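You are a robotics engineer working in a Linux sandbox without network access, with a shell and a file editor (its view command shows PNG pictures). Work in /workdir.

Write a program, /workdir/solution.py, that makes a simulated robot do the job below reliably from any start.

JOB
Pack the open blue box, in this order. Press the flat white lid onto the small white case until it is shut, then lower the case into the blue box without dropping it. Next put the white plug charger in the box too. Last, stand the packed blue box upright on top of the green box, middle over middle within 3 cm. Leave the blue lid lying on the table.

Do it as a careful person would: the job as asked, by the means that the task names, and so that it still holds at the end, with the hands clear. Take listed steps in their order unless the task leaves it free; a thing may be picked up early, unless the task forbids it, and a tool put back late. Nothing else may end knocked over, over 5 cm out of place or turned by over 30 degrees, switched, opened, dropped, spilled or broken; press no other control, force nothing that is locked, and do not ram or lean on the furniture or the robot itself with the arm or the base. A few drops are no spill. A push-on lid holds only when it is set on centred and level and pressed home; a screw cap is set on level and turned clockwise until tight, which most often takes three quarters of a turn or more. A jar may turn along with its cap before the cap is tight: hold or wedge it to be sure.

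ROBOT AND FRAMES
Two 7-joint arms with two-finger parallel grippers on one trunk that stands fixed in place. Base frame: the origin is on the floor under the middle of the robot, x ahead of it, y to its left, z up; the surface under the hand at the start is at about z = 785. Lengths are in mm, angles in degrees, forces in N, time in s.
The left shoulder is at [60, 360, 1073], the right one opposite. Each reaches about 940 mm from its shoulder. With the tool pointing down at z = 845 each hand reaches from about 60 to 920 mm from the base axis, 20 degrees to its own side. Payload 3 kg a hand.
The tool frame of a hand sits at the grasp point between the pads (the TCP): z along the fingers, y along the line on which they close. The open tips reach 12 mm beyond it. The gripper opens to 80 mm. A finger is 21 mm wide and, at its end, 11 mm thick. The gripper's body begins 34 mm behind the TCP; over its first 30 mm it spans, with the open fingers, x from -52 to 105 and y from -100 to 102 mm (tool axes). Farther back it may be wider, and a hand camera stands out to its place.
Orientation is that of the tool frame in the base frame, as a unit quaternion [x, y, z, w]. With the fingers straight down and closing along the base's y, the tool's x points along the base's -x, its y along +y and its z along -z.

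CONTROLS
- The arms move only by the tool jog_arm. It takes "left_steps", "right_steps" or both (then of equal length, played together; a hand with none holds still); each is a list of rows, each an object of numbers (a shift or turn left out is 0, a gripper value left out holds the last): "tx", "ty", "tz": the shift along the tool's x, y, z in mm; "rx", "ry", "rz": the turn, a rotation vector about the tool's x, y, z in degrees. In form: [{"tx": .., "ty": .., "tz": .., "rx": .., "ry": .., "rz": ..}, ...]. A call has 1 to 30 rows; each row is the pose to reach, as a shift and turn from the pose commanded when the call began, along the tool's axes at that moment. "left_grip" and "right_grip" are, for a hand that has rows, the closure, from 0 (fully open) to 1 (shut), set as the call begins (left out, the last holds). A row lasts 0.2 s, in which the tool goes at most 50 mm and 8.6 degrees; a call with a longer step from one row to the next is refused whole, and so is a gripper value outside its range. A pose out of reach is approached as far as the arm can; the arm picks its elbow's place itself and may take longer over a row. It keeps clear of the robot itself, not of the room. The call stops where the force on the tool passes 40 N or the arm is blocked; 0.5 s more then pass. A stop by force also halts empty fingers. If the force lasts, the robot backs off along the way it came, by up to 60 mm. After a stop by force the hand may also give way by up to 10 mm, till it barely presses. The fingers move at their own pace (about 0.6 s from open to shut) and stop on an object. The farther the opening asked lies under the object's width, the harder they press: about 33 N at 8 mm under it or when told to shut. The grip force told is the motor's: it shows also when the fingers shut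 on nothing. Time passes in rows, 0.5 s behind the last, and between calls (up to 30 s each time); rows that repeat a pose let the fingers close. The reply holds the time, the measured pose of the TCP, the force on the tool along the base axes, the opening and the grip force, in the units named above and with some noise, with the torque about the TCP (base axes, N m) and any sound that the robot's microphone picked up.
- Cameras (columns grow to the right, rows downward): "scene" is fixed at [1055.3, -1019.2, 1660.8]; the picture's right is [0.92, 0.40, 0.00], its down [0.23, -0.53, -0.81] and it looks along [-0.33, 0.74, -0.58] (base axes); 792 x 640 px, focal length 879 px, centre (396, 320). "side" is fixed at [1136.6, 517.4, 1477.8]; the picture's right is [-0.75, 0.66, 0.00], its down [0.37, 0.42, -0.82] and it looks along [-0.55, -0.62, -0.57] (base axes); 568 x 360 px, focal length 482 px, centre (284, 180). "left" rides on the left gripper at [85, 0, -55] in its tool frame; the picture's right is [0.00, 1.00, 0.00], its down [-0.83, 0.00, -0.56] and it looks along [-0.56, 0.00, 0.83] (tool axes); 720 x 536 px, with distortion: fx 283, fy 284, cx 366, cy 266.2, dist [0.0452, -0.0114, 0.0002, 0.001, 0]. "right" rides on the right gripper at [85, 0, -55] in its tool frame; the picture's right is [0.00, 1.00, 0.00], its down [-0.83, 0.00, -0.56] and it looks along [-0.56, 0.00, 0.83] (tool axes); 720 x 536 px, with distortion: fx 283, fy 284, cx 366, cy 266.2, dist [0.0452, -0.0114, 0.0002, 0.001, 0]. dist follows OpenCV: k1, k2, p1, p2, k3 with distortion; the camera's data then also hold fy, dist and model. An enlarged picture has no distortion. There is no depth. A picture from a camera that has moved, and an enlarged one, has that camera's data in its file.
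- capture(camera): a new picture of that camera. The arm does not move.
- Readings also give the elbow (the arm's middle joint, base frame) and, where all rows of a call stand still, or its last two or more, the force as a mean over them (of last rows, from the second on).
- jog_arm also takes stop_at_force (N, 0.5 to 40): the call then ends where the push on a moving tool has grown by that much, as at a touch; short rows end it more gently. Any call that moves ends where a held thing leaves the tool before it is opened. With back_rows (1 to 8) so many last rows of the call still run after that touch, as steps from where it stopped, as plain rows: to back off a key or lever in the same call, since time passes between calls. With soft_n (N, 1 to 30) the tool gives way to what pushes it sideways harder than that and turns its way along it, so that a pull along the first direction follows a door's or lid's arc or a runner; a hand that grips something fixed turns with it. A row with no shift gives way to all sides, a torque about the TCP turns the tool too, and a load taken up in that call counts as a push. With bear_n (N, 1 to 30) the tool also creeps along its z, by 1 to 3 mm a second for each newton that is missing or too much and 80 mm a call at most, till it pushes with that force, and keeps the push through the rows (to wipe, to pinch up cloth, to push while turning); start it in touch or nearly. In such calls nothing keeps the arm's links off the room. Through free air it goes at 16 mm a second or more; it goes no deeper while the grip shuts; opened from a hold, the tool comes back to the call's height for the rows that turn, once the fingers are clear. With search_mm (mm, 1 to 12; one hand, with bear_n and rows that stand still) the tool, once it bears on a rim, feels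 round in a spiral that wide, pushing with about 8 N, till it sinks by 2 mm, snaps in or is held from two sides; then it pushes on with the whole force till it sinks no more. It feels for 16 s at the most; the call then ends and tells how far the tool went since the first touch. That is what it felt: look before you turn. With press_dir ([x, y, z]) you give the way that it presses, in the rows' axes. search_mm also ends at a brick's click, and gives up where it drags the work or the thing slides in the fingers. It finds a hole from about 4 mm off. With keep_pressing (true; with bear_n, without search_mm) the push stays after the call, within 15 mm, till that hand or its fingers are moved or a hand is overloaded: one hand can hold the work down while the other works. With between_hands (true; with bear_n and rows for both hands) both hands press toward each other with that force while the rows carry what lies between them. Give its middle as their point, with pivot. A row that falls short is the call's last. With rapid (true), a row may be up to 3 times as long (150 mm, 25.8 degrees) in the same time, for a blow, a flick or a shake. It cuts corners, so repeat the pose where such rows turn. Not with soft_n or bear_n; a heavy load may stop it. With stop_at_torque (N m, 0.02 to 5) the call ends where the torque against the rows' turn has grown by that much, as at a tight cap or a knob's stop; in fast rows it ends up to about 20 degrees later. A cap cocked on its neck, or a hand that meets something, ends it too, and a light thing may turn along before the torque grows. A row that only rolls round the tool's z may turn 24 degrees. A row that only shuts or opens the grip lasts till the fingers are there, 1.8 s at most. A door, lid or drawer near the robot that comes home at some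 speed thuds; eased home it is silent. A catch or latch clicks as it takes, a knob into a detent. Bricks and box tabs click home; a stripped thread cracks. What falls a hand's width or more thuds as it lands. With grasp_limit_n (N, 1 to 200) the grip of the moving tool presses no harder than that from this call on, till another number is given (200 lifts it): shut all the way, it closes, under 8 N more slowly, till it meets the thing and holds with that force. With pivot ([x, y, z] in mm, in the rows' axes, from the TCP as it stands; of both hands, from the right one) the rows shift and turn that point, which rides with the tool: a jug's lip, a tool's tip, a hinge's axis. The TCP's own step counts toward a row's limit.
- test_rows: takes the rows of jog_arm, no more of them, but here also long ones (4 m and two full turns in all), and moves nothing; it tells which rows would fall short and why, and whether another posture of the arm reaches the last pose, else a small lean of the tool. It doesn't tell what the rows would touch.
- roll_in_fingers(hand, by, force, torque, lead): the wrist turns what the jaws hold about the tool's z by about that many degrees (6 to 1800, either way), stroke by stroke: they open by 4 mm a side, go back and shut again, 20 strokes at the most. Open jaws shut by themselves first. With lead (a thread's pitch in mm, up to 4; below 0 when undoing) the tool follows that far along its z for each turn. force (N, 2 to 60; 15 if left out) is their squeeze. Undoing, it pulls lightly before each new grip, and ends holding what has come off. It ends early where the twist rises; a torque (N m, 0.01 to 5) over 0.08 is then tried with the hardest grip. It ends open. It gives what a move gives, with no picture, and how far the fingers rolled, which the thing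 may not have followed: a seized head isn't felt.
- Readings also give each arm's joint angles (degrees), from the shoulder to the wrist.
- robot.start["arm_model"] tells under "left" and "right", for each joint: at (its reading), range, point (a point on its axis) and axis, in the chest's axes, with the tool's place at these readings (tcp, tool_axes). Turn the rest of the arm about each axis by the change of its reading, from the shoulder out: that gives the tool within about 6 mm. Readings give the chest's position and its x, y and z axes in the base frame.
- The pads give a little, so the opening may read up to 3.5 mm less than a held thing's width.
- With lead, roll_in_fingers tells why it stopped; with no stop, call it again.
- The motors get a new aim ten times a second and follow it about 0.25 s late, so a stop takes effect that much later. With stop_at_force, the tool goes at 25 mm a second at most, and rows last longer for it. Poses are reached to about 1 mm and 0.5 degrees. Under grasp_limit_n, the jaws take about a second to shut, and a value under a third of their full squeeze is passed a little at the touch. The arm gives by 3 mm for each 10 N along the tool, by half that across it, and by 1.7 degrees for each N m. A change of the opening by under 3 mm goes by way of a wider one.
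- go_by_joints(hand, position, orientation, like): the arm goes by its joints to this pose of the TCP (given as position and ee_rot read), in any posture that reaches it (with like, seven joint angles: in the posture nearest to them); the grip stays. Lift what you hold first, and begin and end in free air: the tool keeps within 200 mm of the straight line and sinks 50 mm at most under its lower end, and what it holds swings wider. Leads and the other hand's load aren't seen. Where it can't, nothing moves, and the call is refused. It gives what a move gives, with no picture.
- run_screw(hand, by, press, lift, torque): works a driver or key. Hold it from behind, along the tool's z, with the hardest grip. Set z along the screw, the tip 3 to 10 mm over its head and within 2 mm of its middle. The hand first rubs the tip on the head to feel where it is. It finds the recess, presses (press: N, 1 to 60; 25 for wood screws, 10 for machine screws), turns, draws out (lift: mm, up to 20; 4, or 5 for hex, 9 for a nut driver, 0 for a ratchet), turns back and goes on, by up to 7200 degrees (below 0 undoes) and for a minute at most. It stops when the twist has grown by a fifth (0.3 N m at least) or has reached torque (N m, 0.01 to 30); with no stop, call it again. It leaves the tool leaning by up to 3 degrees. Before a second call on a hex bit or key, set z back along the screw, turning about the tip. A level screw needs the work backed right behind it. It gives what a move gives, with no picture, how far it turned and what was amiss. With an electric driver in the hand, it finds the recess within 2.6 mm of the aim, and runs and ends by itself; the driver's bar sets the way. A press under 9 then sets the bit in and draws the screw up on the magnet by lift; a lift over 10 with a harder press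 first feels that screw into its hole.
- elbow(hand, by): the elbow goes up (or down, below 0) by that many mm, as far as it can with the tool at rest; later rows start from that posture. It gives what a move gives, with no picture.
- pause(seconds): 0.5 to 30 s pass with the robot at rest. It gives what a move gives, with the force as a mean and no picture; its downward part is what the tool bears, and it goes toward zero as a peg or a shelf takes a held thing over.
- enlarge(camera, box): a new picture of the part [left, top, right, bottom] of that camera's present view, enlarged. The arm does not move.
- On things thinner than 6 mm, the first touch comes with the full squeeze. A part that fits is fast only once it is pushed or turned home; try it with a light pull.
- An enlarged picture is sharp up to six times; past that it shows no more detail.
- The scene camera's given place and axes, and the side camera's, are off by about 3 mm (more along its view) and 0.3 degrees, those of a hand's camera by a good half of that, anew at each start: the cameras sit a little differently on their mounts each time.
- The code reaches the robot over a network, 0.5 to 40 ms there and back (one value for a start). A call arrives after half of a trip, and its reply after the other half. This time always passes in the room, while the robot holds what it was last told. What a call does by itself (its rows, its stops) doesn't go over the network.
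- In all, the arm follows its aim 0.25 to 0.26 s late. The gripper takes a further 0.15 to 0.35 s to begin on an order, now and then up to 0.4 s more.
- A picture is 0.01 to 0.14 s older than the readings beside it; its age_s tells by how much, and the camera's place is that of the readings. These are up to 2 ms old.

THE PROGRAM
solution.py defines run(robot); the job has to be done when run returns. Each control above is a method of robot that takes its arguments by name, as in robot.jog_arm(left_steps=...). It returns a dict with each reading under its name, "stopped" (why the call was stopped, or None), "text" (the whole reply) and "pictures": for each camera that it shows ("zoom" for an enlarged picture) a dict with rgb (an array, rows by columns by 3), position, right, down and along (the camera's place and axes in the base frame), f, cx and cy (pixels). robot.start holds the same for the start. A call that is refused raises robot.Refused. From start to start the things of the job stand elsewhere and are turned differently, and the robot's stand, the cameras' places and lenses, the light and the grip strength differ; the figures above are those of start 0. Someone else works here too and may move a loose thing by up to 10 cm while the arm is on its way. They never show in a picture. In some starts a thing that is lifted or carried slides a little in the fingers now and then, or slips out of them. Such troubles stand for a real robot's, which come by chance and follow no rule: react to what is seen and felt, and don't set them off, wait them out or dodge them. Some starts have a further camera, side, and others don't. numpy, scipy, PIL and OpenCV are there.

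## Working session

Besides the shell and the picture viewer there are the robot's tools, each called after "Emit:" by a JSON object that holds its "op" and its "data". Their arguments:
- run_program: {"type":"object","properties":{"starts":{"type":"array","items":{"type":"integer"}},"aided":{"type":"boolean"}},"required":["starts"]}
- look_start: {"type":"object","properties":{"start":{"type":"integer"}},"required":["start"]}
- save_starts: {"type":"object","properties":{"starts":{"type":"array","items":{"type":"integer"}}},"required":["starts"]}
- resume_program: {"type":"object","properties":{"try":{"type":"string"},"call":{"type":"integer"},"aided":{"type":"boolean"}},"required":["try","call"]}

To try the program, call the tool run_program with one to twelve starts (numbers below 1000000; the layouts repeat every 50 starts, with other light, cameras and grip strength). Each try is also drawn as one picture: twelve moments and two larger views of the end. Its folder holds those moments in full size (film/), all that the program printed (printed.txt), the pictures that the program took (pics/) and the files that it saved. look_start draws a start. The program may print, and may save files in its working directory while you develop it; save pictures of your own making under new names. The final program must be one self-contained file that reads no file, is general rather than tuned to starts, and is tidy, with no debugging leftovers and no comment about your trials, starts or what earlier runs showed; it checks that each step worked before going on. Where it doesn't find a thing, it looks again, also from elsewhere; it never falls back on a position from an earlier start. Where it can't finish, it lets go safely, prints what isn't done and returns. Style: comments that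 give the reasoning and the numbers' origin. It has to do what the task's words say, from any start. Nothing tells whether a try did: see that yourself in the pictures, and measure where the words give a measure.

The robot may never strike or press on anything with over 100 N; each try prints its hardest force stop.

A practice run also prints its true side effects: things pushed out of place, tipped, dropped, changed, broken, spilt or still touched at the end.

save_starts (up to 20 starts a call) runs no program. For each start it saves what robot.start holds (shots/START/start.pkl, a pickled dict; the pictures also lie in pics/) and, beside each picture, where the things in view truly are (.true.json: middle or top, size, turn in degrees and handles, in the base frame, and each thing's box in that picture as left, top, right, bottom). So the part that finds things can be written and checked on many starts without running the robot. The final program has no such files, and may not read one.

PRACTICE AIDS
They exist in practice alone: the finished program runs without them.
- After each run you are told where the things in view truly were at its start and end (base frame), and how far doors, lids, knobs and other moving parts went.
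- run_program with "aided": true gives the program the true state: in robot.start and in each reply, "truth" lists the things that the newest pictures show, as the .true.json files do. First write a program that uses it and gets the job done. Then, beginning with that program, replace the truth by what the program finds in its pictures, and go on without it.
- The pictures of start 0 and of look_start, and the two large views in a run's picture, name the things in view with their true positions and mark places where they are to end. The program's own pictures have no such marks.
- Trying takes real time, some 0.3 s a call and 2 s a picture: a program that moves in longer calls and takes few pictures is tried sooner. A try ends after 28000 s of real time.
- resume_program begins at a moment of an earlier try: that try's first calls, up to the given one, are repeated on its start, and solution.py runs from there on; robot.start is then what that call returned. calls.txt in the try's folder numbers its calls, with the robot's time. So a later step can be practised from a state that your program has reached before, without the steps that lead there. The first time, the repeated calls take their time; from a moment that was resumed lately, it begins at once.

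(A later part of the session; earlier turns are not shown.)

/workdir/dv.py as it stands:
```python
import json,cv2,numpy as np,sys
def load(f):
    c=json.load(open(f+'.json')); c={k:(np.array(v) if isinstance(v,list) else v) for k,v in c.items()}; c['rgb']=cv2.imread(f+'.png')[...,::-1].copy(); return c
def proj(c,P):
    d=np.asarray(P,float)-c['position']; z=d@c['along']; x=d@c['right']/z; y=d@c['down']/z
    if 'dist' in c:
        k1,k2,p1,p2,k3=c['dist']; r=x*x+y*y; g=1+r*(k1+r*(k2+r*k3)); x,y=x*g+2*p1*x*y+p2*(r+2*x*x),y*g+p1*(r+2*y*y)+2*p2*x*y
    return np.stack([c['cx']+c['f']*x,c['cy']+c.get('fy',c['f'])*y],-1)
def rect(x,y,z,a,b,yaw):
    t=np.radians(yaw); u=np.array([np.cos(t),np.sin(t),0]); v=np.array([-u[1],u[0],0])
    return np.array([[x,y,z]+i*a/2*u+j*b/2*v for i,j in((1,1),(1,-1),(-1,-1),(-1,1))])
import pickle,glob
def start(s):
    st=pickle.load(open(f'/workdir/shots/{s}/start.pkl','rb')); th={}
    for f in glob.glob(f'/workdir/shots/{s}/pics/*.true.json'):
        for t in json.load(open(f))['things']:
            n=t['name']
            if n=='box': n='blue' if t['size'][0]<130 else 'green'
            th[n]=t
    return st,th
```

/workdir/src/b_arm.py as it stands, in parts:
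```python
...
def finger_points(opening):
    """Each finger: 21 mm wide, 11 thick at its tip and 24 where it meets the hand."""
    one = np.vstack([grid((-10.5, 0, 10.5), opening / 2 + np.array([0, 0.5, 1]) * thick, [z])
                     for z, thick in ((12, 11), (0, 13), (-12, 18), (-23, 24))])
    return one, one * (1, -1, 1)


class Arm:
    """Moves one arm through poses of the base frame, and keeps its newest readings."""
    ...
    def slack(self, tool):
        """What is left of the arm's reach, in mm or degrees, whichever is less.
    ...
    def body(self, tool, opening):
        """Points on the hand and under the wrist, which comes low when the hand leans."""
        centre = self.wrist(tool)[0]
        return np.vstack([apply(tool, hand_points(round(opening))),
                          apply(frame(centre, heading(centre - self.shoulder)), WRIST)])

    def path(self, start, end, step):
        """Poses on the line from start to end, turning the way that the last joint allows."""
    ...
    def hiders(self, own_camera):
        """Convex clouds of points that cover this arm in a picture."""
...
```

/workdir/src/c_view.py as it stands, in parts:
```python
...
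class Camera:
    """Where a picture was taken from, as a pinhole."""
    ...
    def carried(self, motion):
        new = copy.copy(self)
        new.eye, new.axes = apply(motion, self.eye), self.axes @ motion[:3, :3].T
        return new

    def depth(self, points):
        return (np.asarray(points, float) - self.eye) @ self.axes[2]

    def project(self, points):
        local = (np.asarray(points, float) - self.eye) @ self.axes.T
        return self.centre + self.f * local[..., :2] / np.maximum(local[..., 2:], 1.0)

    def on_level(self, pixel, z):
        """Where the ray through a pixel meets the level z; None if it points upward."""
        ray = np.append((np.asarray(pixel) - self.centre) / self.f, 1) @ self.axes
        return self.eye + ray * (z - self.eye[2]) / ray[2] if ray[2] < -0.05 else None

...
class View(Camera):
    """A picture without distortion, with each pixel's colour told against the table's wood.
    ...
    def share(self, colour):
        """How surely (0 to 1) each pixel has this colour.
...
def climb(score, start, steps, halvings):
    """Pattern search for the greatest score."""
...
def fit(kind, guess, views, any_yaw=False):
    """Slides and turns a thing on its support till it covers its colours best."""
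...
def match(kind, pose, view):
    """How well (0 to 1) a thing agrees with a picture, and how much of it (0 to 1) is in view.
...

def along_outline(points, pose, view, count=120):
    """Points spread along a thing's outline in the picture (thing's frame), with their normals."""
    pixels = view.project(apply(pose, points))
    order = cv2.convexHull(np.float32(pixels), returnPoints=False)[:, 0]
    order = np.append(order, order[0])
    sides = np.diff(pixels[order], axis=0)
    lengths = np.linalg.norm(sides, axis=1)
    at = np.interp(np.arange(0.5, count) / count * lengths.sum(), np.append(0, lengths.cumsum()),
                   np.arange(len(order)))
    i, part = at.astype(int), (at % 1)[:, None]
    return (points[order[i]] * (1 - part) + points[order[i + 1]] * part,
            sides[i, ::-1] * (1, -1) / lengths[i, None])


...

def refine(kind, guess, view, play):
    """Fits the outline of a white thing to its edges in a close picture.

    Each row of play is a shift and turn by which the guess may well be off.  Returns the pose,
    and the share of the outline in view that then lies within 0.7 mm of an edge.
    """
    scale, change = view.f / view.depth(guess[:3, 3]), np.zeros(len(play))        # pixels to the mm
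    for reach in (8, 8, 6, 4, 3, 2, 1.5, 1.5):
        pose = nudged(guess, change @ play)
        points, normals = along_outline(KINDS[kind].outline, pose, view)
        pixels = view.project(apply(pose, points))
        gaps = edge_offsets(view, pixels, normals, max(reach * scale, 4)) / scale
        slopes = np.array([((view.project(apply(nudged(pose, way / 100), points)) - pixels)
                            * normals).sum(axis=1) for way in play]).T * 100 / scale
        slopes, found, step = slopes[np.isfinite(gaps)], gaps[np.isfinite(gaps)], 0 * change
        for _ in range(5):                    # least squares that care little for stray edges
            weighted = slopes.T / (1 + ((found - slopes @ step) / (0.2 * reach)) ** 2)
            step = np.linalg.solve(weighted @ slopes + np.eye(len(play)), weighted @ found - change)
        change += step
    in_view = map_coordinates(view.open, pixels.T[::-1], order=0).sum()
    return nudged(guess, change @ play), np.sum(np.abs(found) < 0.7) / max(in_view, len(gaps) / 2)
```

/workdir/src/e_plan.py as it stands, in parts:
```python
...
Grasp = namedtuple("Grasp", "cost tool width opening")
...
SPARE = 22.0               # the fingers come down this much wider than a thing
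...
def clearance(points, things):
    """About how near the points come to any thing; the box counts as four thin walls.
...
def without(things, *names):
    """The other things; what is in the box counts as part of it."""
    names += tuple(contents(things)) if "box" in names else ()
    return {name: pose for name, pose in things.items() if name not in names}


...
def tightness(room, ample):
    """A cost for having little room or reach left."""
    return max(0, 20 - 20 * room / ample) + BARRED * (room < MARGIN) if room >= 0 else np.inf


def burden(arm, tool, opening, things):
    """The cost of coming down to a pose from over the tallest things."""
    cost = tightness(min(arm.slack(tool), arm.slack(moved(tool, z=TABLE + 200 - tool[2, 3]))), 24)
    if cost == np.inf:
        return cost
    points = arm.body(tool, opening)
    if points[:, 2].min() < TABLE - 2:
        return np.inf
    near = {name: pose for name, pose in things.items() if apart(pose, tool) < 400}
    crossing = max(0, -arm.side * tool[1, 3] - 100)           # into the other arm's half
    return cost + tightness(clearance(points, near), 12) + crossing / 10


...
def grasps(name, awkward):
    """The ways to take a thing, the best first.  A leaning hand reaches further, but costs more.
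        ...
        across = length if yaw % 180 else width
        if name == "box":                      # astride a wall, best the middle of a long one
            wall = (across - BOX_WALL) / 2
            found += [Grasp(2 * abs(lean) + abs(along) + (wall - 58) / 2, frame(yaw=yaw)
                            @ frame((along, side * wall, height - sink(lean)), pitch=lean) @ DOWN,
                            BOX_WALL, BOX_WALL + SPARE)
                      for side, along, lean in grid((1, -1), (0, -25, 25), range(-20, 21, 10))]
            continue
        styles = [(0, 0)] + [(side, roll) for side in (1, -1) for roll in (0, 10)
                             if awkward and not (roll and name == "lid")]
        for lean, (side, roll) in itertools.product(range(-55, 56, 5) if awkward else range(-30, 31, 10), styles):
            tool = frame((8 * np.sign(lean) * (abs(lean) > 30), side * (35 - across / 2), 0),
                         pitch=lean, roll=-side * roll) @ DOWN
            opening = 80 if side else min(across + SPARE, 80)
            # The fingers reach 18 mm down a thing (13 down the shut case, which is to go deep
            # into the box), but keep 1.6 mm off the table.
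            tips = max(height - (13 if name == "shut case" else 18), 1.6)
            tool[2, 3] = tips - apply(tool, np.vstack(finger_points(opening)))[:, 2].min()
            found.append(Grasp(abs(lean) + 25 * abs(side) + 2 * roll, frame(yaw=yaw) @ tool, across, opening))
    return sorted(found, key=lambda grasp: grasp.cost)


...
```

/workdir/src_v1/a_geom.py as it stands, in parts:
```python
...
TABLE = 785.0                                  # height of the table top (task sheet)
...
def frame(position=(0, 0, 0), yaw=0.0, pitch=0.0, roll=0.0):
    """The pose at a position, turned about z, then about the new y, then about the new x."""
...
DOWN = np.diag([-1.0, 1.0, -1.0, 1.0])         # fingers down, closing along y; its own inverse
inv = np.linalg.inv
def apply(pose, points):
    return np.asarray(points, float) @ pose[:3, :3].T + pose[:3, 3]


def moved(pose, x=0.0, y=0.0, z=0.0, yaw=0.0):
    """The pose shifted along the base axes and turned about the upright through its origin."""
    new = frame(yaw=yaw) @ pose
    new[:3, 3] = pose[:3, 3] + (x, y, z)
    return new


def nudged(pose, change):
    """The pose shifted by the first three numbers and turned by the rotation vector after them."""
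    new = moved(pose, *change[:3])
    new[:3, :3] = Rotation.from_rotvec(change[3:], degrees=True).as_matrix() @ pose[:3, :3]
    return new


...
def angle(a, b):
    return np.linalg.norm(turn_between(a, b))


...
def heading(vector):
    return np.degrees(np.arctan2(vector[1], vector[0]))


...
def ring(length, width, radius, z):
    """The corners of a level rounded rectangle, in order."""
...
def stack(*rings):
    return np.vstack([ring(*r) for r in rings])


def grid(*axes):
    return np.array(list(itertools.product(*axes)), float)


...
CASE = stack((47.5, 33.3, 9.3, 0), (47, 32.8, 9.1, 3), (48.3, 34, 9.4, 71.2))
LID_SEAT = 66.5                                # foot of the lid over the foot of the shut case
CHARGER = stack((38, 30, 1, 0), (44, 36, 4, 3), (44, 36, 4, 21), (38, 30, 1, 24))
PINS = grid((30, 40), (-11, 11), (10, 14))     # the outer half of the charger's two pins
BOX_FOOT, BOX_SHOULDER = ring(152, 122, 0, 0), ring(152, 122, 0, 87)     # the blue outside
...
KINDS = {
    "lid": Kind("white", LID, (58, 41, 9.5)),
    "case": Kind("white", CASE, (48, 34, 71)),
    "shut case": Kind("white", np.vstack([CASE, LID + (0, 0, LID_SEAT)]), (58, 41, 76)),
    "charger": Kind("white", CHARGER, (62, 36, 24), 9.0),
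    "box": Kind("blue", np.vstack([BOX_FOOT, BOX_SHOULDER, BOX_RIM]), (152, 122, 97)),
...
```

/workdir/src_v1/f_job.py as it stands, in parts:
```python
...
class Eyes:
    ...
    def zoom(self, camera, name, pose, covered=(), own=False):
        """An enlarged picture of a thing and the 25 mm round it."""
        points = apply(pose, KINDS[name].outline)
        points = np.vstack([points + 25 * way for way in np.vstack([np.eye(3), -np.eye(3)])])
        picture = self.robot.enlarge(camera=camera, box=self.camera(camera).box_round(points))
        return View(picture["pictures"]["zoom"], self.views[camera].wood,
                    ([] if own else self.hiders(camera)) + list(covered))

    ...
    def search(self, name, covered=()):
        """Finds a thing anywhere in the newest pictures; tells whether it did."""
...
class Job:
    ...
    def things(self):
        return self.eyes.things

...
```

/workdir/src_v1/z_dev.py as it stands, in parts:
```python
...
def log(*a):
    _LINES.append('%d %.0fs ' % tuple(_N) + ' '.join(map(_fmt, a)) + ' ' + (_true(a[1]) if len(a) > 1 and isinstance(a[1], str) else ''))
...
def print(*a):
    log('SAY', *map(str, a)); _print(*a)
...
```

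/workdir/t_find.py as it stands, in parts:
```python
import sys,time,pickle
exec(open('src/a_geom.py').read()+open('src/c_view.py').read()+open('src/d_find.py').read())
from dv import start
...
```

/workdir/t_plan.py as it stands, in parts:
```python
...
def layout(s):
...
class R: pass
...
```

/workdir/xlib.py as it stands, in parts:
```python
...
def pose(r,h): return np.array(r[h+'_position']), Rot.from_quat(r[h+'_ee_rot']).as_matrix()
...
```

```bash
cd /workdir; export OMP_NUM_THREADS=1; cat > /tmp/t.py <<'E'
import sys; sys.path.insert(0,'/workdir')
from t_plan import *
st,T=layout(11); r=R(); r.start=st; arms=[Arm(r,h) for h in('left','right')]
for k,p in T.items(): print(k,p[:3,3],heading(p[:,0]).round())
print(apply(T['button box'],ring(110,84,0,0)))
out=[]
for g in grasps('lid',True):
    t=T['lid']@g.tool; a=arms[0]
    s=a.slack(t); c=clearance(a.body(t,g.opening),without(T,'lid','case'))
    out.append((min(s,c),s,c,g.cost,g.width,t[:3,2],t[:3,0]))
np.set_printoptions(precision=2)
for o in sorted(out,key=lambda o:-o[0])[:8]: print(np.round(o[:5],1),o[5],o[6])
import json
for f in ('scene','side'):
  try:
    for t in json.load(open(f'shots/11/pics/000_{f}.true.json'))['things']:
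        if 'button' in t['name']: print(t)
  except Exception as e: print(e)
im=[]
for c,p in st['pictures'].items():
    v=Camera(p); u=v.project([850,280,810]).astype(int); w=70
    if (u>w).all() and (u<v.size-w).all(): im.append(cv2.resize(p['rgb'][u[1]-w:u[1]+w,u[0]-w:u[0]+w,::-1],(480,480),interpolation=cv2.INTER_CUBIC))
cv2.imwrite('/tmp/a.png',np.hstack(im))
E
python3 /tmp/t.py
```

```text
case [726. 344. 785.] 65.0
charger [748.  39. 785.] -111.0
box [ 599. -161.  785.] -155.0
green box [480. 156. 785.] -78.0
box lid [ 370. -311.  785.] 180.0
button [844. 358. 785.] 0.0
button box [864. 367. 785.] 24.0
lid [864. 238. 785.] -92.0
[[897. 428. 785.]
 [797. 383. 785.]
 [831. 307. 785.]
 [932. 351. 785.]]
[ 3.5  3.5  5.2 30.  41. ] [-0.   -0.09 -1.  ] [-0.03 -1.    0.09]
[ 2.8  5.   2.8 35.  41. ] [-0.   -0.17 -0.98] [-0.03 -0.98  0.17]
[ 1.5  1.5  9.5 25.  41. ] [ 0.  0. -1.] [-0.03 -1.    0.  ]
[ 0.3  5.9  0.3 40.  41. ] [-0.01 -0.26 -0.97] [-0.03 -0.97  0.26]
[-0.8 -0.8 13.  30.  41. ] [ 0.    0.09 -1.  ] [-0.03 -1.   -0.09]
[-3.7  6.3 -3.7 45.  41. ] [-0.01 -0.34 -0.94] [-0.02 -0.94  0.34]
[-3.7 -3.7 16.8 35.  41. ] [ 0.    0.17 -0.98] [-0.03 -0.98 -0.17]
[-7.1 -7.1 -2.2 40.  41. ] [ 0.01  0.26 -0.97] [0.03 0.97 0.26]
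{'name': 'stop button', 'centre': [844.0, 358.0, 884.0], 'handles': [[844.0, 358.0, 890.0]], 'moves': 'slides', 'axis': [0.0, 0.0, -1.0], 'now': 0.0, 'shut_open': [0.0, 6.0], 'box': [691, 386, 725, 417]}
{'name': 'stop button box', 'centre': [877.0, 373.0, 827.0], 'size': [138.0, 84.0, 84.0], 'yaw': 24.0, 'tilt': 0, 'foot_top_z': [785.0, 869.0], 'box': [650, 381, 769, 488]}
{'name': 'stop button', 'centre': [844.0, 358.0, 884.0], 'handles': [[844.0, 358.0, 890.0]], 'moves': 'slides', 'axis': [0.0, 0.0, -1.0], 'now': 0.0, 'shut_open': [0.0, 6.0], 'box': [317, 333, 337, 354]}
{'name': 'stop button box', 'centre': [877.0, 373.0, 827.0], 'size': [138.0, 84.0, 84.0], 'yaw': 24.0, 'tilt': 0, 'foot_top_z': [785.0, 869.0], 'box': [303, 327, 346, 360]}
```

View /tmp/a.png

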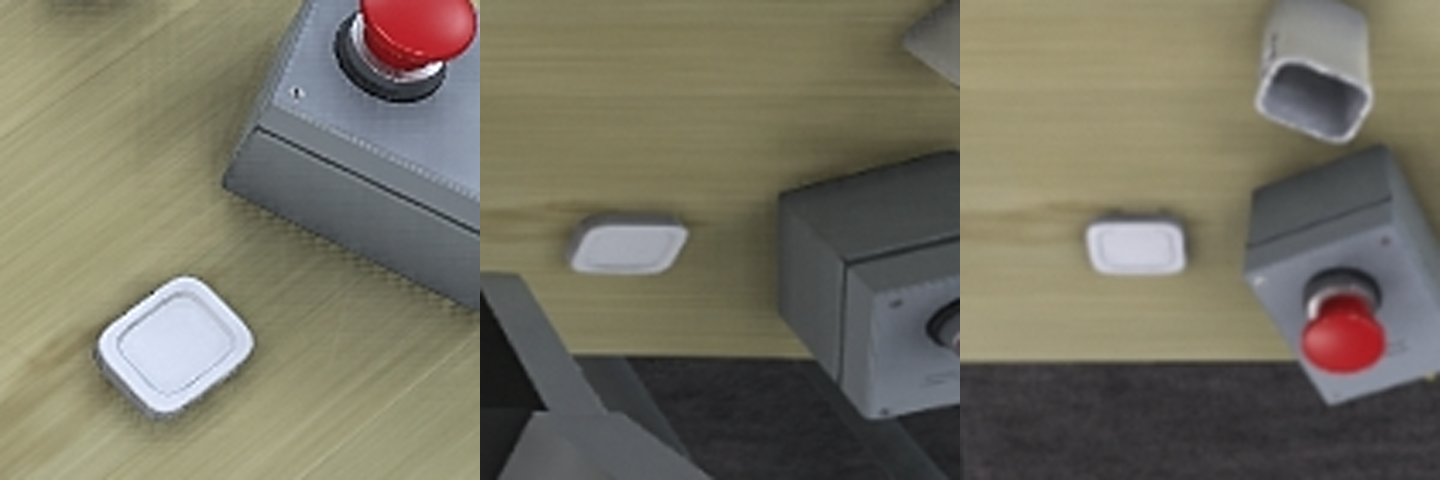

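```bash
cd /workdir; export OMP_NUM_THREADS=1; python3 - <<'E'
p='src/e_plan.py'; s=open(p).read()
old=s[s.index('        styles = [(0, 0)]'):s.index('    return sorted(found, key=lambda grasp')]
new='''        styles = [(lean, 0, 0, 0) for lean in range(-30, 31, 10)]
        if awkward:
            styles = grid(range(-55, 56, 5), (-1, 0, 1), (-1, 0, 1), (0,) if name == "lid" else (0, 10))
        for lean, along, side, roll in styles:
            flat = (width if yaw % 180 else length - 2 * KINDS[name].ahead) / 2 - 13      # of its face
            tool = frame((along * flat, side * (35 - across / 2), 0), pitch=lean, roll=-side * roll) @ DOWN
            opening = 80 if side else min(across + SPARE, 80)
            # The fingers reach 18 mm down a thing (13 down the shut case, which is to go deep
            # into the box), but keep 1.6 mm off the table.
            tips = max(height - (13 if name == "shut case" else 18), 1.6)
            tool[2, 3] = tips - apply(tool, np.vstack(finger_points(opening)))[:, 2].min()
            if side or not roll:
                found.append(Grasp(abs(lean) + 12 * abs(along) + 25 * abs(side) + 2 * roll,
                                   frame(yaw=yaw) @ tool, across, opening))
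'''
s=s.replace(old,new)
s=s.replace('''    """The cost of coming down to a pose from over the tallest things."""
    cost = tightness(min(arm.slack(tool), arm.slack(moved(tool, z=TABLE + 200 - tool[2, 3]))), 24)
''','''    """The cost of coming down to a pose.  High above it, the hand may stay 10 mm short."""
    cost = tightness(min(arm.slack(tool), arm.slack(moved(tool, z=TABLE + 200 - tool[2, 3])) + 10), 24)
''')
open(p,'w').write(s)
E
(python3 t_plan.py 0 40 1 > /tmp/p1.txt 2>&1 &); python3 t_plan.py 11 12;  python3 t_plan.py 0 40 2 > /tmp/p2.txt 2>&1; sleep 30; wc -l /tmp/p?.txt; grep -h "!!!" /tmp/p1.txt /tmp/p2.txt; cut -d' ' -f2 /tmp/p1.txt /tmp/p2.txt | sort -n | tail -8 | tr '\n' ' '
```

```text
11 8s  | [LID l141/5/41s d258] l15/0/58 | l49/0/41 | l49/0/36 | r24/0/6
  40 /tmp/p1.txt
  40 /tmp/p2.txt
  80 total
24 36s  | l37/10/58 | r44/0/41 | NONE !!!1500 | r25/0/6
7s 9s 9s 10s 13s 16s 26s 36s 
```

```bash
cd /workdir; export OMP_NUM_THREADS=1; cat > t_data.py <<'E'
"""zoom pictures of runs, with the fitted and true poses -> /tmp/zooms.pkl"""
from t_plan import *
import re,glob
from dv import load
items=[]
for d in sorted(sum((glob.glob(f'runs/{r}_start*') for r in sys.argv[1:]),[])):
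    s=int(d.split('start')[1]); st,_=start(s); r=R(); r.start=st; arms={h:Arm(r,h) for h in('left','right')}
    wood={c:View(p,None,[q for h,a in arms.items() for q in a.hiders(h==c)]).wood for c,p in st['pictures'].items()}
    files=sorted(glob.glob(d+'/pics/*zoom.png')); seen=[]; op={}
    for l in open(d+'/log.txt'):
        m=re.match(r'\s+\.\d+ (.) \[.*?\] o([\d.]+)',l)
        if m: op[m[1]]=float(m[2])
        m=re.match(r'(\d+) \d+s (measure|in hand) (.*?) (left|right|scene|side) \((\S+) (\S+) (\S+) y(\S+) t(\d+)\)(.*)',l)
        if not m or m[1] in seen: continue
        seen.append(m[1]); t=re.search(r'TRUE\((\S+) (\S+) (\S+) y(\S+) t(\d+)',m[10])
        it=dict(file=files[len(seen)-1][:-4],mode=m[2],name=m[3],cam=m[4],wood=wood[m[4]],fit=frame([float(m[i]) for i in(5,6,7)],float(m[8])),true=[float(v) for v in t.groups()] if t else None)
        if m[4] in arms:
            c0=Camera(st['pictures'][m[4]]).carried(inv(arms[m[4]].pose)); c=Camera(load(it['file']))
            F=lambda c: np.r_[np.c_[c.axes.T,c.eye],[[0,0,0,1]]]
            it['tool']=F(c)@inv(F(c0)); it['opening']=op.get(m[4][0],80)
        items.append(it)
pickle.dump(items,open('zooms.pkl','wb')); print(len(items))
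E
python3 t_data.py 013 014 015
cat > t_edge.py <<'E'
from t_plan import *
from dv import load
exec(open('/tmp/alt.py').read())
IN_HAND = np.diag([8, 2, 8, 1, 15, 1.0]); np.set_printoptions(precision=1)
items=pickle.load(open('zooms.pkl','rb')); rng=np.random.default_rng(0); tot=[]
for it in items:
    if it['mode']!='in hand' or it['name']!=sys.argv[1] or it['true'][4]>2: continue
    v=View(load(it['file']),it['wood']); T=frame(it['true'][:3],it['true'][3]); play=IN_HAND@np.kron(np.eye(2),it['tool'][:3,:3].T)
    ref,e=refine(it['name'],T,v,play); ok=0
    for k in range(8):
        g=nudged(T,rng.uniform(-1,1,6)*(.7,.5,.7,0,.6,0)@play)
        p,e2=refine(it['name'],g,v,play); ok+=np.linalg.norm(p[:3,3]-ref[:3,3])<1 and angle(p,ref)<2.5
    tot.append((ok,angle(T,ref),e))
    print(it['file'][5:18],'e%.2f'%e,(ref[:3,3]-T[:3,3])@it['tool'][:3,:3],'a%.1f'%angle(T,ref),ok,end=' | ' if len(tot)%2 else '\n')
print('\n',np.mean(tot,0).round(2).tolist(),np.min(tot,0).round(2).tolist())
E
echo > /tmp/alt.py; python3 t_edge.py lid
```

```text
306
013_start2/pi e0.68 [-0.8 -1.5  1.2] a1.2 8 | 013_start7/pi e0.98 [-1.9 -1.4 -0.1] a0.7 8
014_start10/p e0.74 [0.7 0.9 0.9] a0.8 8 | 014_start13/p e0.98 [-0.1 -0.1 -2.1] a0.3 7
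014_start16/p e0.82 [-2.2  0.9  0.4] a1.0 8 | 014_start16/p e0.81 [-2.2  0.1  0.1] a0.3 8
014_start19/p e1.00 [ 2.8 -0.1 -0.6] a0.7 8 | 014_start19/p e1.00 [ 2.9  0.7 -0.2] a0.3 8
014_start2/pi e0.67 [-1.  -1.7  1.4] a1.2 8 | 014_start4/pi e0.55 [-0.4 -2.2 -0.7] a0.3 8
014_start6/pi e0.98 [-0.9 -3.2 -0.5] a0.2 8 | 014_start8/pi e0.83 [-1.9  2.6  3. ] a0.6 8
015_start15/p e0.66 [-1.4  2.2  0.5] a0.9 8 | 015_start15/p e0.64 [-1.1  2.7  0.9] a0.5 8
015_start17/p e0.62 [-1.  -0.5 -0.9] a0.8 8 | 015_start18/p e0.77 [-0.2  0.4 -0.1] a1.0 8
015_start20/p e0.66 [-0.1  4.6  0.3] a1.1 8 | 015_start21/p e0.84 [ 0.2 -0.8  1.2] a1.4 8
015_start21/p e0.81 [ 0.5 -0.9  0.5] a0.4 8 | 015_start22/p e0.62 [ 1.  -0.6  2.7] a1.6 8
015_start23/p e0.38 [ 1.7  0.  -2.3] a14.1 5 | 015_start24/p e0.72 [-2.7  0.5  2.6] a1.4 8
015_start25/p e0.80 [-2.8 -1.2  2.7] a1.2 8 | 015_start26/p e0.85 [-3.8  1.   0.8] a0.4 8
015_start27/p e0.85 [ 2.5 -1.  -4.6] a1.0 8 | 015_start27/p e0.82 [ 2.5 -1.4 -5.4] a0.1 8
015_start27/p e0.81 [ 2.5 -0.7 -5.8] a0.5 8 | 015_start28/p e1.00 [ 0.6 -2.4  0.3] a0.3 8

 [7.86, 1.23, 0.78] [5.0, 0.15, 0.38]
```

```bash
cd /workdir; export OMP_NUM_THREADS=1; sed -i 's/np.diag(\[8, 2, 8, 1, 15, 1.0\])/np.diag([8, 4, 8, 1, 15, 1.0])/' t_edge.py; cat > /tmp/alt.py <<'E'
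K=float(os.environ.get('K',1)); CAP=float(os.environ.get('CAP',.06)); SG=float(os.environ.get('SG',3))
def edge_offsets(view, pixels, normals, reach):
    steps = np.arange(-reach, reach + 0.1, 0.5)
    lines = (pixels[:, None] + steps[:, None] * normals[:, None]).transpose(2, 0, 1)[::-1]
    white, light = (map_coordinates(image, lines, order=1) for image in (view.share("white"), view.lighter))
    fall = -gaussian_filter1d(white, 3, order=1, mode="nearest")
    step = np.abs(gaussian_filter1d(light, SG, order=1, mode="nearest")) * K
    fall = np.maximum(fall, CAP * np.tanh(step / CAP) * gaussian_filter1d(white, 3))
    best = (fall * (1 - 0.5 * (steps / reach) ** 2)).argmax(axis=1)
    good = (fall.max(axis=1) > 0.03) & map_coordinates(view.open, lines, order=0).all(axis=1)
    return np.where(good, steps[best], np.nan)
E
for K in 2 4 8; do for CAP in 0.06 0.1; do echo K $K CAP $CAP $(K=$K CAP=$CAP python3 t_edge.py lid | tail -1); done; done; K=4 CAP=0.06 python3 t_edge.py lid
```

```text
K 2 CAP 0.06 [7.82, 1.24, 0.78] [5.0, 0.15, 0.38]
K 2 CAP 0.1 [7.82, 1.24, 0.78] [5.0, 0.15, 0.38]
K 4 CAP 0.06 [7.82, 1.24, 0.78] [5.0, 0.15, 0.38]
K 4 CAP 0.1 [7.82, 1.24, 0.78] [5.0, 0.15, 0.38]
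K 8 CAP 0.06 [7.82, 1.24, 0.78] [5.0, 0.15, 0.38]
K 8 CAP 0.1 [7.82, 1.24, 0.78] [5.0, 0.15, 0.38]
013_start2/pi e0.69 [-0.8 -1.6  1.2] a1.4 8 | 013_start7/pi e0.97 [-1.8 -1.5 -0.2] a0.7 8
014_start10/p e0.74 [0.8 0.9 0.9] a0.8 8 | 014_start13/p e0.98 [-0.1 -0.1 -2.1] a0.3 7
014_start16/p e0.82 [-2.2  0.9  0.4] a1.0 8 | 014_start16/p e0.81 [-2.3  0.1  0.1] a0.3 8
014_start19/p e1.00 [ 2.8 -0.1 -0.6] a0.7 8 | 014_start19/p e1.00 [ 2.9  0.6 -0.3] a0.3 8
014_start2/pi e0.68 [-1.  -1.7  1.5] a1.5 8 | 014_start4/pi e0.54 [-0.5 -2.3 -0.6] a0.3 8
014_start6/pi e0.98 [-0.9 -3.3 -0.5] a0.2 8 | 014_start8/pi e0.82 [-1.9  2.6  3. ] a0.6 8
015_start15/p e0.66 [-1.4  2.2  0.5] a0.9 8 | 015_start15/p e0.64 [-1.1  2.8  1. ] a0.4 7
015_start17/p e0.62 [-1.  -0.5 -0.9] a0.8 8 | 015_start18/p e0.77 [-0.2  0.4 -0. ] a1.0 8
015_start20/p e0.66 [-0.1  4.7  0.3] a1.0 8 | 015_start21/p e0.84 [ 0.2 -0.8  1.2] a1.4 8
015_start21/p e0.81 [ 0.5 -0.9  0.5] a0.4 8 | 015_start22/p e0.62 [ 1.  -0.6  2.6] a1.5 8
015_start23/p e0.38 [ 1.8  0.  -2.3] a14.4 5 | 015_start24/p e0.73 [-2.7  0.5  2.6] a1.4 8
015_start25/p e0.79 [-2.8 -1.2  2.7] a1.2 8 | 015_start26/p e0.85 [-3.8  1.   0.8] a0.4 8
015_start27/p e0.85 [ 2.5 -1.  -4.6] a1.0 8 | 015_start27/p e0.82 [ 2.5 -1.4 -5.4] a0.2 8
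015_start27/p e0.81 [ 2.5 -0.7 -5.8] a0.5 8 | 015_start28/p e1.00 [ 0.7 -2.5  0.2] a0.4 8

 [7.82, 1.24, 0.78] [5.0, 0.15, 0.38]
```

```bash
cd /workdir; export OMP_NUM_THREADS=1; echo "import t_plan; t_plan.edge_offsets=edge_offsets" >> /tmp/alt.py
for K in 2 4 8; do for CAP in 0.06 0.1; do echo K $K CAP $CAP $(K=$K CAP=$CAP python3 t_edge.py lid | tail -1); done; done; K=4 CAP=0.06 python3 t_edge.py lid
```

```text
K 2 CAP 0.06 [7.57, 0.68, 0.96] [6.0, 0.11, 0.88]
K 2 CAP 0.1 [7.61, 0.67, 0.96] [6.0, 0.11, 0.88]
K 4 CAP 0.06 [7.5, 0.67, 0.96] [6.0, 0.12, 0.88]
K 4 CAP 0.1 [7.46, 0.68, 0.96] [6.0, 0.12, 0.87]
K 8 CAP 0.06 [7.0, 0.68, 0.97] [3.0, 0.12, 0.88]
K 8 CAP 0.1 [7.29, 0.67, 0.97] [6.0, 0.14, 0.87]
013_start2/pi e0.89 [-0.8 -1.6  1.2] a1.2 7 | 013_start7/pi e0.97 [-1.8 -1.5 -0.2] a0.7 8
014_start10/p e0.94 [0.7 0.9 0.9] a0.8 8 | 014_start13/p e0.98 [-0.1 -0.1 -2.1] a0.3 7
014_start16/p e0.95 [-2.2  0.9  0.4] a0.6 8 | 014_start16/p e0.93 [-2.2  0.1  0.2] a0.7 8
014_start19/p e1.00 [ 2.8 -0.1 -0.6] a0.7 8 | 014_start19/p e1.00 [ 2.9  0.6 -0.3] a0.3 8
014_start2/pi e0.88 [-1.  -1.7  1.4] a1.0 8 | 014_start4/pi e0.94 [-0.  -2.1 -1. ] a0.5 8
014_start6/pi e0.98 [-0.9 -3.3 -0.5] a0.2 7 | 014_start8/pi e0.93 [-2.   2.6  2.9] a0.4 8
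015_start15/p e0.99 [-1.4  2.3  0.5] a0.7 8 | 015_start15/p e0.99 [-1.2  2.8  0.9] a0.1 7
015_start17/p e0.99 [-1.1 -0.5 -0.9] a0.6 7 | 015_start18/p e0.94 [-0.2  0.4 -0.1] a0.8 8
015_start20/p e0.99 [-0.1  4.7  0.3] a1.0 8 | 015_start21/p e0.95 [ 0.1 -0.8  1.1] a1.1 7
015_start21/p e0.96 [ 0.5 -0.9  0.4] a0.6 8 | 015_start22/p e0.97 [ 0.7 -0.6  2.5] a0.7 8
015_start23/p e0.93 [2.7 0.1 1.2] a1.5 7 | 015_start24/p e0.95 [-2.7  0.5  2.5] a1.0 6
015_start25/p e0.97 [-2.9 -1.2  2.6] a0.8 8 | 015_start26/p e0.97 [-3.7  1.   0.8] a0.6 7
015_start27/p e1.00 [ 2.5 -1.  -4.6] a1.0 8 | 015_start27/p e0.99 [ 2.5 -1.4 -5.4] a0.2 8
015_start27/p e1.00 [ 2.5 -0.7 -5.8] a0.5 6 | 015_start28/p e1.00 [ 0.7 -2.5  0.2] a0.4 6

 [7.5, 0.67, 0.96] [6.0, 0.12, 0.88]
```

```bash
cd /workdir; export OMP_NUM_THREADS=1; python3 - <<'E'
p='src/c_view.py'; s=open(p).read()
old=s[s.index('def edge_offsets('):s.index('def refine(')]
new='''def edge_offsets(view, pixels, normals, reach):
    """How far (pixels) outward along each normal a white thing ends; NaN where no edge shows.

    Before wood or card the white ends there.  Before something else that is white only the
    brightness changes; that counts for less, as the shading on the thing itself does so too.
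    """
    steps = np.arange(-reach, reach + 0.1, 0.5)
    lines = (pixels[:, None] + steps[:, None] * normals[:, None]).transpose(2, 0, 1)[::-1]
    white, light = (map_coordinates(image, lines, order=1) for image in (view.share("white"), view.lighter))
    fall, change = (gaussian_filter1d(line, 3, order=1, mode="nearest") for line in (-white, light))
    edge = np.maximum(fall, 0.06 * np.tanh(35 * np.abs(change)) * gaussian_filter1d(white, 3))
    best = (edge * (1 - 0.5 * (steps / reach) ** 2)).argmax(axis=1)
    good = (edge.max(axis=1) > 0.03) & map_coordinates(view.open, lines, order=0).all(axis=1)
    return np.where(good, steps[best], np.nan)


'''
s=s.replace(old,new); open(p,'w').write(s)
E
cat > t_cal.py <<'E'
from t_plan import *
import t_plan
from dv import load
from scipy.optimize import minimize
items=[it for it in pickle.load(open('zooms.pkl','rb')) if it['name']=='charger' and it['cam'] in('left','right') and it['true'] and abs(it['fit'][2,3]-785)<8 and np.linalg.norm(it['fit'][:2,3]-it['true'][:2])<12]
print(len(items)); PLAY=np.diag([20, 20, 2, 0, 0, 20.0])[[0, 1, 2, 5]]
V=[View(load(it['file']),it['wood']) for it in items[:24]]
def shape(q):
    L,W,H,r,e=q
    return stack(*[(L-2*e*(1-np.sin(a)),W-2*e*(1-np.sin(a)),max(r-e*(1-np.sin(a)),0.3),z) for a in np.radians([15,50,90]) for z in (e*(1-np.cos(a)),H-e*(1-np.cos(a)))])
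def cost(q,show=False):
    KINDS['charger']=KINDS['charger']._replace(outline=shape(q)); tot=[];E=[]
    for it,v in zip(items,V):
        p,e=refine('charger',it['fit'],v,PLAY); sc=v.f/v.depth(p[:3,3])
        pts,n=along_outline(KINDS['charger'].outline,p,v); g=edge_offsets(v,v.project(apply(p,pts)),n,max(1.5*sc,4))/sc
        tot.append(np.mean(np.minimum(np.nan_to_num(np.abs(g),nan=1),1))+.01*abs(p[2,3]-785)); E.append((e,p[2,3]-785))
    if show: print(np.round(E,2).T.tolist())
    return np.mean(tot)
np.set_printoptions(precision=2)
q0=np.array([44,36,24,4,4.]); print(cost(q0,True))
q,top=climb(lambda q:-cost(q),q0,[.6,.6,1,1,1],1); print(q,top,cost(q,True))
E
time python3 t_cal.py
```

```text
29
[[0.83, 0.95, 0.94, 0.93, 0.94, 0.71, 1.0, 0.82, 0.95, 0.83, 0.94, 1.0, 0.79, 0.95, 0.97, 0.97, 0.94, 0.75, 0.95, 1.0, 0.99, 0.9, 0.98, 0.86], [-2.46, -0.43, -3.22, -3.29, 0.25, -1.65, -1.03, -2.5, -2.4, -1.76, -0.95, -0.98, -1.29, -3.44, -2.74, -2.94, -0.37, -1.96, 0.15, -0.89, 0.12, -2.66, 0.5, -2.52]]
0.31175000969978633
[[0.98, 0.94, 0.94, 0.95, 0.93, 0.99, 1.0, 0.97, 0.95, 1.0, 0.96, 0.99, 0.98, 0.99, 1.0, 1.0, 0.93, 1.0, 0.97, 1.0, 1.0, 0.97, 1.0, 0.98], [-0.37, 1.65, -1.32, -1.1, 1.78, 0.31, 1.26, -0.38, -0.33, 1.05, 1.06, 0.43, 0.85, -1.27, -0.56, -0.74, 1.07, 0.53, 1.89, 0.77, 1.7, -0.59, 2.66, 0.34]]
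[42.8 36.  24.   6.   4. ] -0.11464979441067265 0.11464979441067265
real	0m40.468s
user	0m40.019s
sys	0m0.364s
```

```bash
cd /workdir; export OMP_NUM_THREADS=1; python3 - <<'E'
p='src/a_geom.py'; s=open(p).read()
s=s.replace('''CHARGER = stack((38, 30, 1, 0), (44, 36, 4, 3), (44, 36, 4, 21), (38, 30, 1, 24))
''','''CHARGER = stack((36.9, 30.1, 3, 0.1), (40.9, 34.1, 5, 1.4), (42.8, 36, 6, 4),
                (42.8, 36, 6, 20), (40.9, 34.1, 5, 22.6), (36.9, 30.1, 3, 23.9))
''')
open(p,'w').write(s)
p='src/c_view.py'; s=open(p).read()
old=s[s.index('def along_outline('):s.index('def edge_offsets(')]
new='''def along_outline(kind, pose, view, count=120):
    """Points spread along a thing's outline in the picture (thing's frame), with their normals."""
    points = KINDS[kind].outline
    pixels = view.project(apply(pose, points))
    order = cv2.convexHull(np.float32(pixels), returnPoints=False)[:, 0]
    order = np.append(order, order[0])
    sides = np.diff(pixels[order], axis=0)
    lengths = np.linalg.norm(sides, axis=1)
    spans = lengths.copy()
    if kind == "shut case":                    # from the foot to the lid the hull runs through air
        spans[np.diff(order < len(CASE))] = 1e-6
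    at = np.interp(np.arange(0.5, count) / count * spans.sum(), np.append(0, spans.cumsum()),
                   np.arange(len(order)))
    i, part = at.astype(int), (at % 1)[:, None]
    return (points[order[i]] * (1 - part) + points[order[i + 1]] * part,
            sides[i, ::-1] * (1, -1) / lengths[i, None])


'''
s=s.replace(old,new).replace("along_outline(KINDS[kind].outline, pose, view)","along_outline(kind, pose, view)")
open(p,'w').write(s)
E
echo > /tmp/alt.py; python3 t_edge.py "shut case"; python3 t_edge.py charger | tail -1
cat > t_conf.py <<'E'
from t_plan import *
from dv import load
from collections import defaultdict
PLAY=np.diag([20, 20, 2, 0, 0, 20.0])[[0, 1, 2, 5]]; W=('lid','case','shut case','charger'); Rz=defaultdict(list)
for it in pickle.load(open('zooms.pkl','rb'))[int(sys.argv[1])::2]:
    if it['mode']!='measure' or it['name'] not in W or abs(it['fit'][2,3]-785)>8 or (it['true'] and np.linalg.norm(it['fit'][:2,3]-it['true'][:2])>16): continue
    if it['name']=='case' and it.get('opening',80)<59 and it.get('opening')>39 and abs(it['opening']-56)>.6: continue
    if it['true'] and it['true'][2]>790: continue
    v=View(load(it['file']),it['wood']); far=v.depth(it['fit'][:3,3])>300
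    mid=v.project(apply(it['fit'],KINDS[it['name']].outline).mean(0))
    for k in W:
        g=v.on_level(mid,785+KINDS[k].outline[:,2].mean())
        if g is None: continue
        p,e=refine(k,fit(k,frame((g[0],g[1],785)),[v],True),v,PLAY); Rz[it['name'],k,far].append((e,p[2,3]-785))
for k,e in sorted(Rz.items()):
    e=np.array(e); print(k,len(e),np.round(np.percentile(e[:,0],[0,10,50,90,100]),2).tolist(),'dz',np.round(np.percentile(e[:,1],[0,50,100])).tolist())
E
python3 t_conf.py 0
```

```text
013_start7/pi e0.83 [-2.5 -1.9  0.8] a0.4 8 | 014_start10/p e0.87 [-0.4  1.   3.2] a0.5 6
014_start13/p e0.93 [-1.5 -2.2  2.5] a1.3 8 | 014_start16/p e0.87 [-1.   0.3  0.3] a0.2 7
014_start19/p e0.97 [1.9 0.3 1.7] a0.5 7 | 014_start2/pi e0.93 [-1.7  1.1  2.5] a0.8 7
014_start4/pi e0.99 [-0.8 -0.6  1.2] a0.9 7 | 014_start6/pi e0.90 [ 2.3 -2.4  0.5] a0.7 7
014_start8/pi e0.97 [-2.9  1.1  1.2] a0.8 8 | 015_start15/p e0.93 [-3.  -0.8  3.4] a0.2 8
015_start17/p e0.89 [-1.5  0.6  1.8] a0.7 7 | 015_start18/p e0.82 [-0.7  1.8  1.3] a0.7 8
015_start20/p e0.88 [-1.   1.2  1.1] a0.5 8 | 015_start21/p e0.90 [-1.7 -1.1  1.3] a0.5 6
015_start22/p e0.88 [-1.2  1.9  2.4] a0.7 8 | 015_start24/p e0.97 [-0.1 -2.  -0.5] a0.4 7
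015_start25/p e0.93 [-2.4  0.   3.7] a0.4 8 | 015_start26/p e0.92 [-3.2  2.9  3.1] a0.6 6
015_start27/p e0.85 [-0.1 -0.2  3.8] a0.4 8 | 
 [7.32, 0.59, 0.91] [6.0, 0.16, 0.82]
 [7.82, 0.46, 0.95] [7.0, 0.1, 0.82]
('case', 'case', np.False_) 2 [0.92, 0.92, 0.93, 0.95, 0.95] dz [-3.0, -2.0, -1.0]
('case', 'case', np.True_) 11 [0.89, 0.92, 0.96, 1.0, 1.0] dz [-3.0, -1.0, 2.0]
('case', 'charger', np.False_) 2 [0.33, 0.35, 0.4, 0.45, 0.47] dz [0.0, 0.0, 1.0]
('case', 'charger', np.True_) 11 [0.28, 0.28, 0.42, 0.57, 0.65] dz [-0.0, -0.0, 1.0]
('case', 'lid', np.False_) 2 [0.32, 0.35, 0.43, 0.51, 0.53] dz [1.0, 1.0, 2.0]
('case', 'lid', np.True_) 11 [0.17, 0.24, 0.33, 0.38, 0.39] dz [-0.0, 0.0, 0.0]
('case', 'shut case', np.False_) 2 [0.33, 0.36, 0.47, 0.58, 0.61] dz [-10.0, -5.0, -0.0]
('case', 'shut case', np.True_) 11 [0.26, 0.28, 0.4, 0.41, 0.42] dz [-0.0, -0.0, 0.0]
('charger', 'case', np.False_) 9 [0.18, 0.18, 0.21, 0.29, 0.36] dz [-0.0, 0.0, 0.0]
('charger', 'case', np.True_) 13 [0.16, 0.16, 0.22, 0.34, 0.36] dz [-0.0, 0.0, 0.0]
('charger', 'charger', np.False_) 9 [0.93, 0.95, 0.98, 1.0, 1.0] dz [-2.0, 1.0, 3.0]
('charger', 'charger', np.True_) 13 [0.94, 0.96, 0.99, 1.0, 1.0] dz [-1.0, 1.0, 4.0]
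('charger', 'lid', np.False_) 9 [0.53, 0.61, 0.8, 0.88, 0.88] dz [-1.0, 1.0, 5.0]
('charger', 'lid', np.True_) 13 [0.3, 0.41, 0.51, 0.62, 0.83] dz [-1.0, 0.0, 1.0]
('charger', 'shut case', np.False_) 9 [0.15, 0.16, 0.32, 0.43, 0.47] dz [-0.0, -0.0, 0.0]
('charger', 'shut case', np.True_) 13 [0.08, 0.13, 0.19, 0.33, 0.48] dz [-0.0, -0.0, 0.0]
('lid', 'case', np.False_) 11 [0.24, 0.25, 0.28, 0.31, 0.33] dz [-0.0, 0.0, 0.0]
('lid', 'case', np.True_) 11 [0.1, 0.32, 0.4, 0.56, 0.59] dz [-2.0, 0.0, 0.0]
('lid', 'charger', np.False_) 11 [0.18, 0.21, 0.24, 0.8, 0.83] dz [-2.0, 0.0, 2.0]
('lid', 'charger', np.True_) 11 [0.39, 0.4, 0.44, 0.67, 0.67] dz [-0.0, -0.0, 1.0]
('lid', 'lid', np.False_) 11 [1.0, 1.0, 1.0, 1.0, 1.0] dz [-3.0, 0.0, 2.0]
('lid', 'lid', np.True_) 11 [0.91, 1.0, 1.0, 1.0, 1.0] dz [-1.0, 0.0, 1.0]
('lid', 'shut case', np.False_) 11 [0.18, 0.23, 0.3, 0.35, 0.52] dz [-0.0, 0.0, 0.0]
('lid', 'shut case', np.True_) 11 [0.13, 0.14, 0.43, 0.53, 0.64] dz [-0.0, -0.0, 0.0]
('shut case', 'case', np.False_) 13 [0.13, 0.2, 0.32, 0.44, 0.52] dz [1.0, 4.0, 6.0]
('shut case', 'charger', np.False_) 13 [0.19, 0.24, 0.28, 0.3, 0.38] dz [-2.0, 0.0, 0.0]
('shut case', 'lid', np.False_) 13 [0.16, 0.2, 0.26, 0.32, 0.32] dz [-0.0, 0.0, 0.0]
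('shut case', 'shut case', np.False_) 13 [0.99, 1.0, 1.0, 1.0, 1.0] dz [-3.0, -2.0, -0.0]
```

```bash
cd /workdir; export OMP_NUM_THREADS=1; cat > /tmp/t.py <<'E'
import sys; sys.path.insert(0,'/workdir')
from t_plan import *
from dv import load
items=pickle.load(open('zooms.pkl','rb')); last={}
for it in items:
    if it['name']=='box' and it['mode']=='measure' and it['opening']<30: last[it['file'].split('/')[1]]=it
ims=[]
for it in list(last.values())[:12]:
    p=load(it['file']); v=View(p,it['wood']); f=lambda a: cv2.resize(a,(240,180),interpolation=cv2.INTER_AREA)
    g=lambda a: cv2.cvtColor(np.uint8(np.clip(a,0,1)*255),cv2.COLOR_GRAY2BGR)
    ims.append(np.hstack([f(p['rgb'][...,::-1]),f(g(v.share('white'))),f(g((v.bluer+.3)/.6))]))
cv2.imwrite('/tmp/a.png',np.vstack([np.hstack(ims[i:i+2]) for i in range(0,len(ims),2)]))
E
python3 /tmp/t.py
```

```text
(no output)
```

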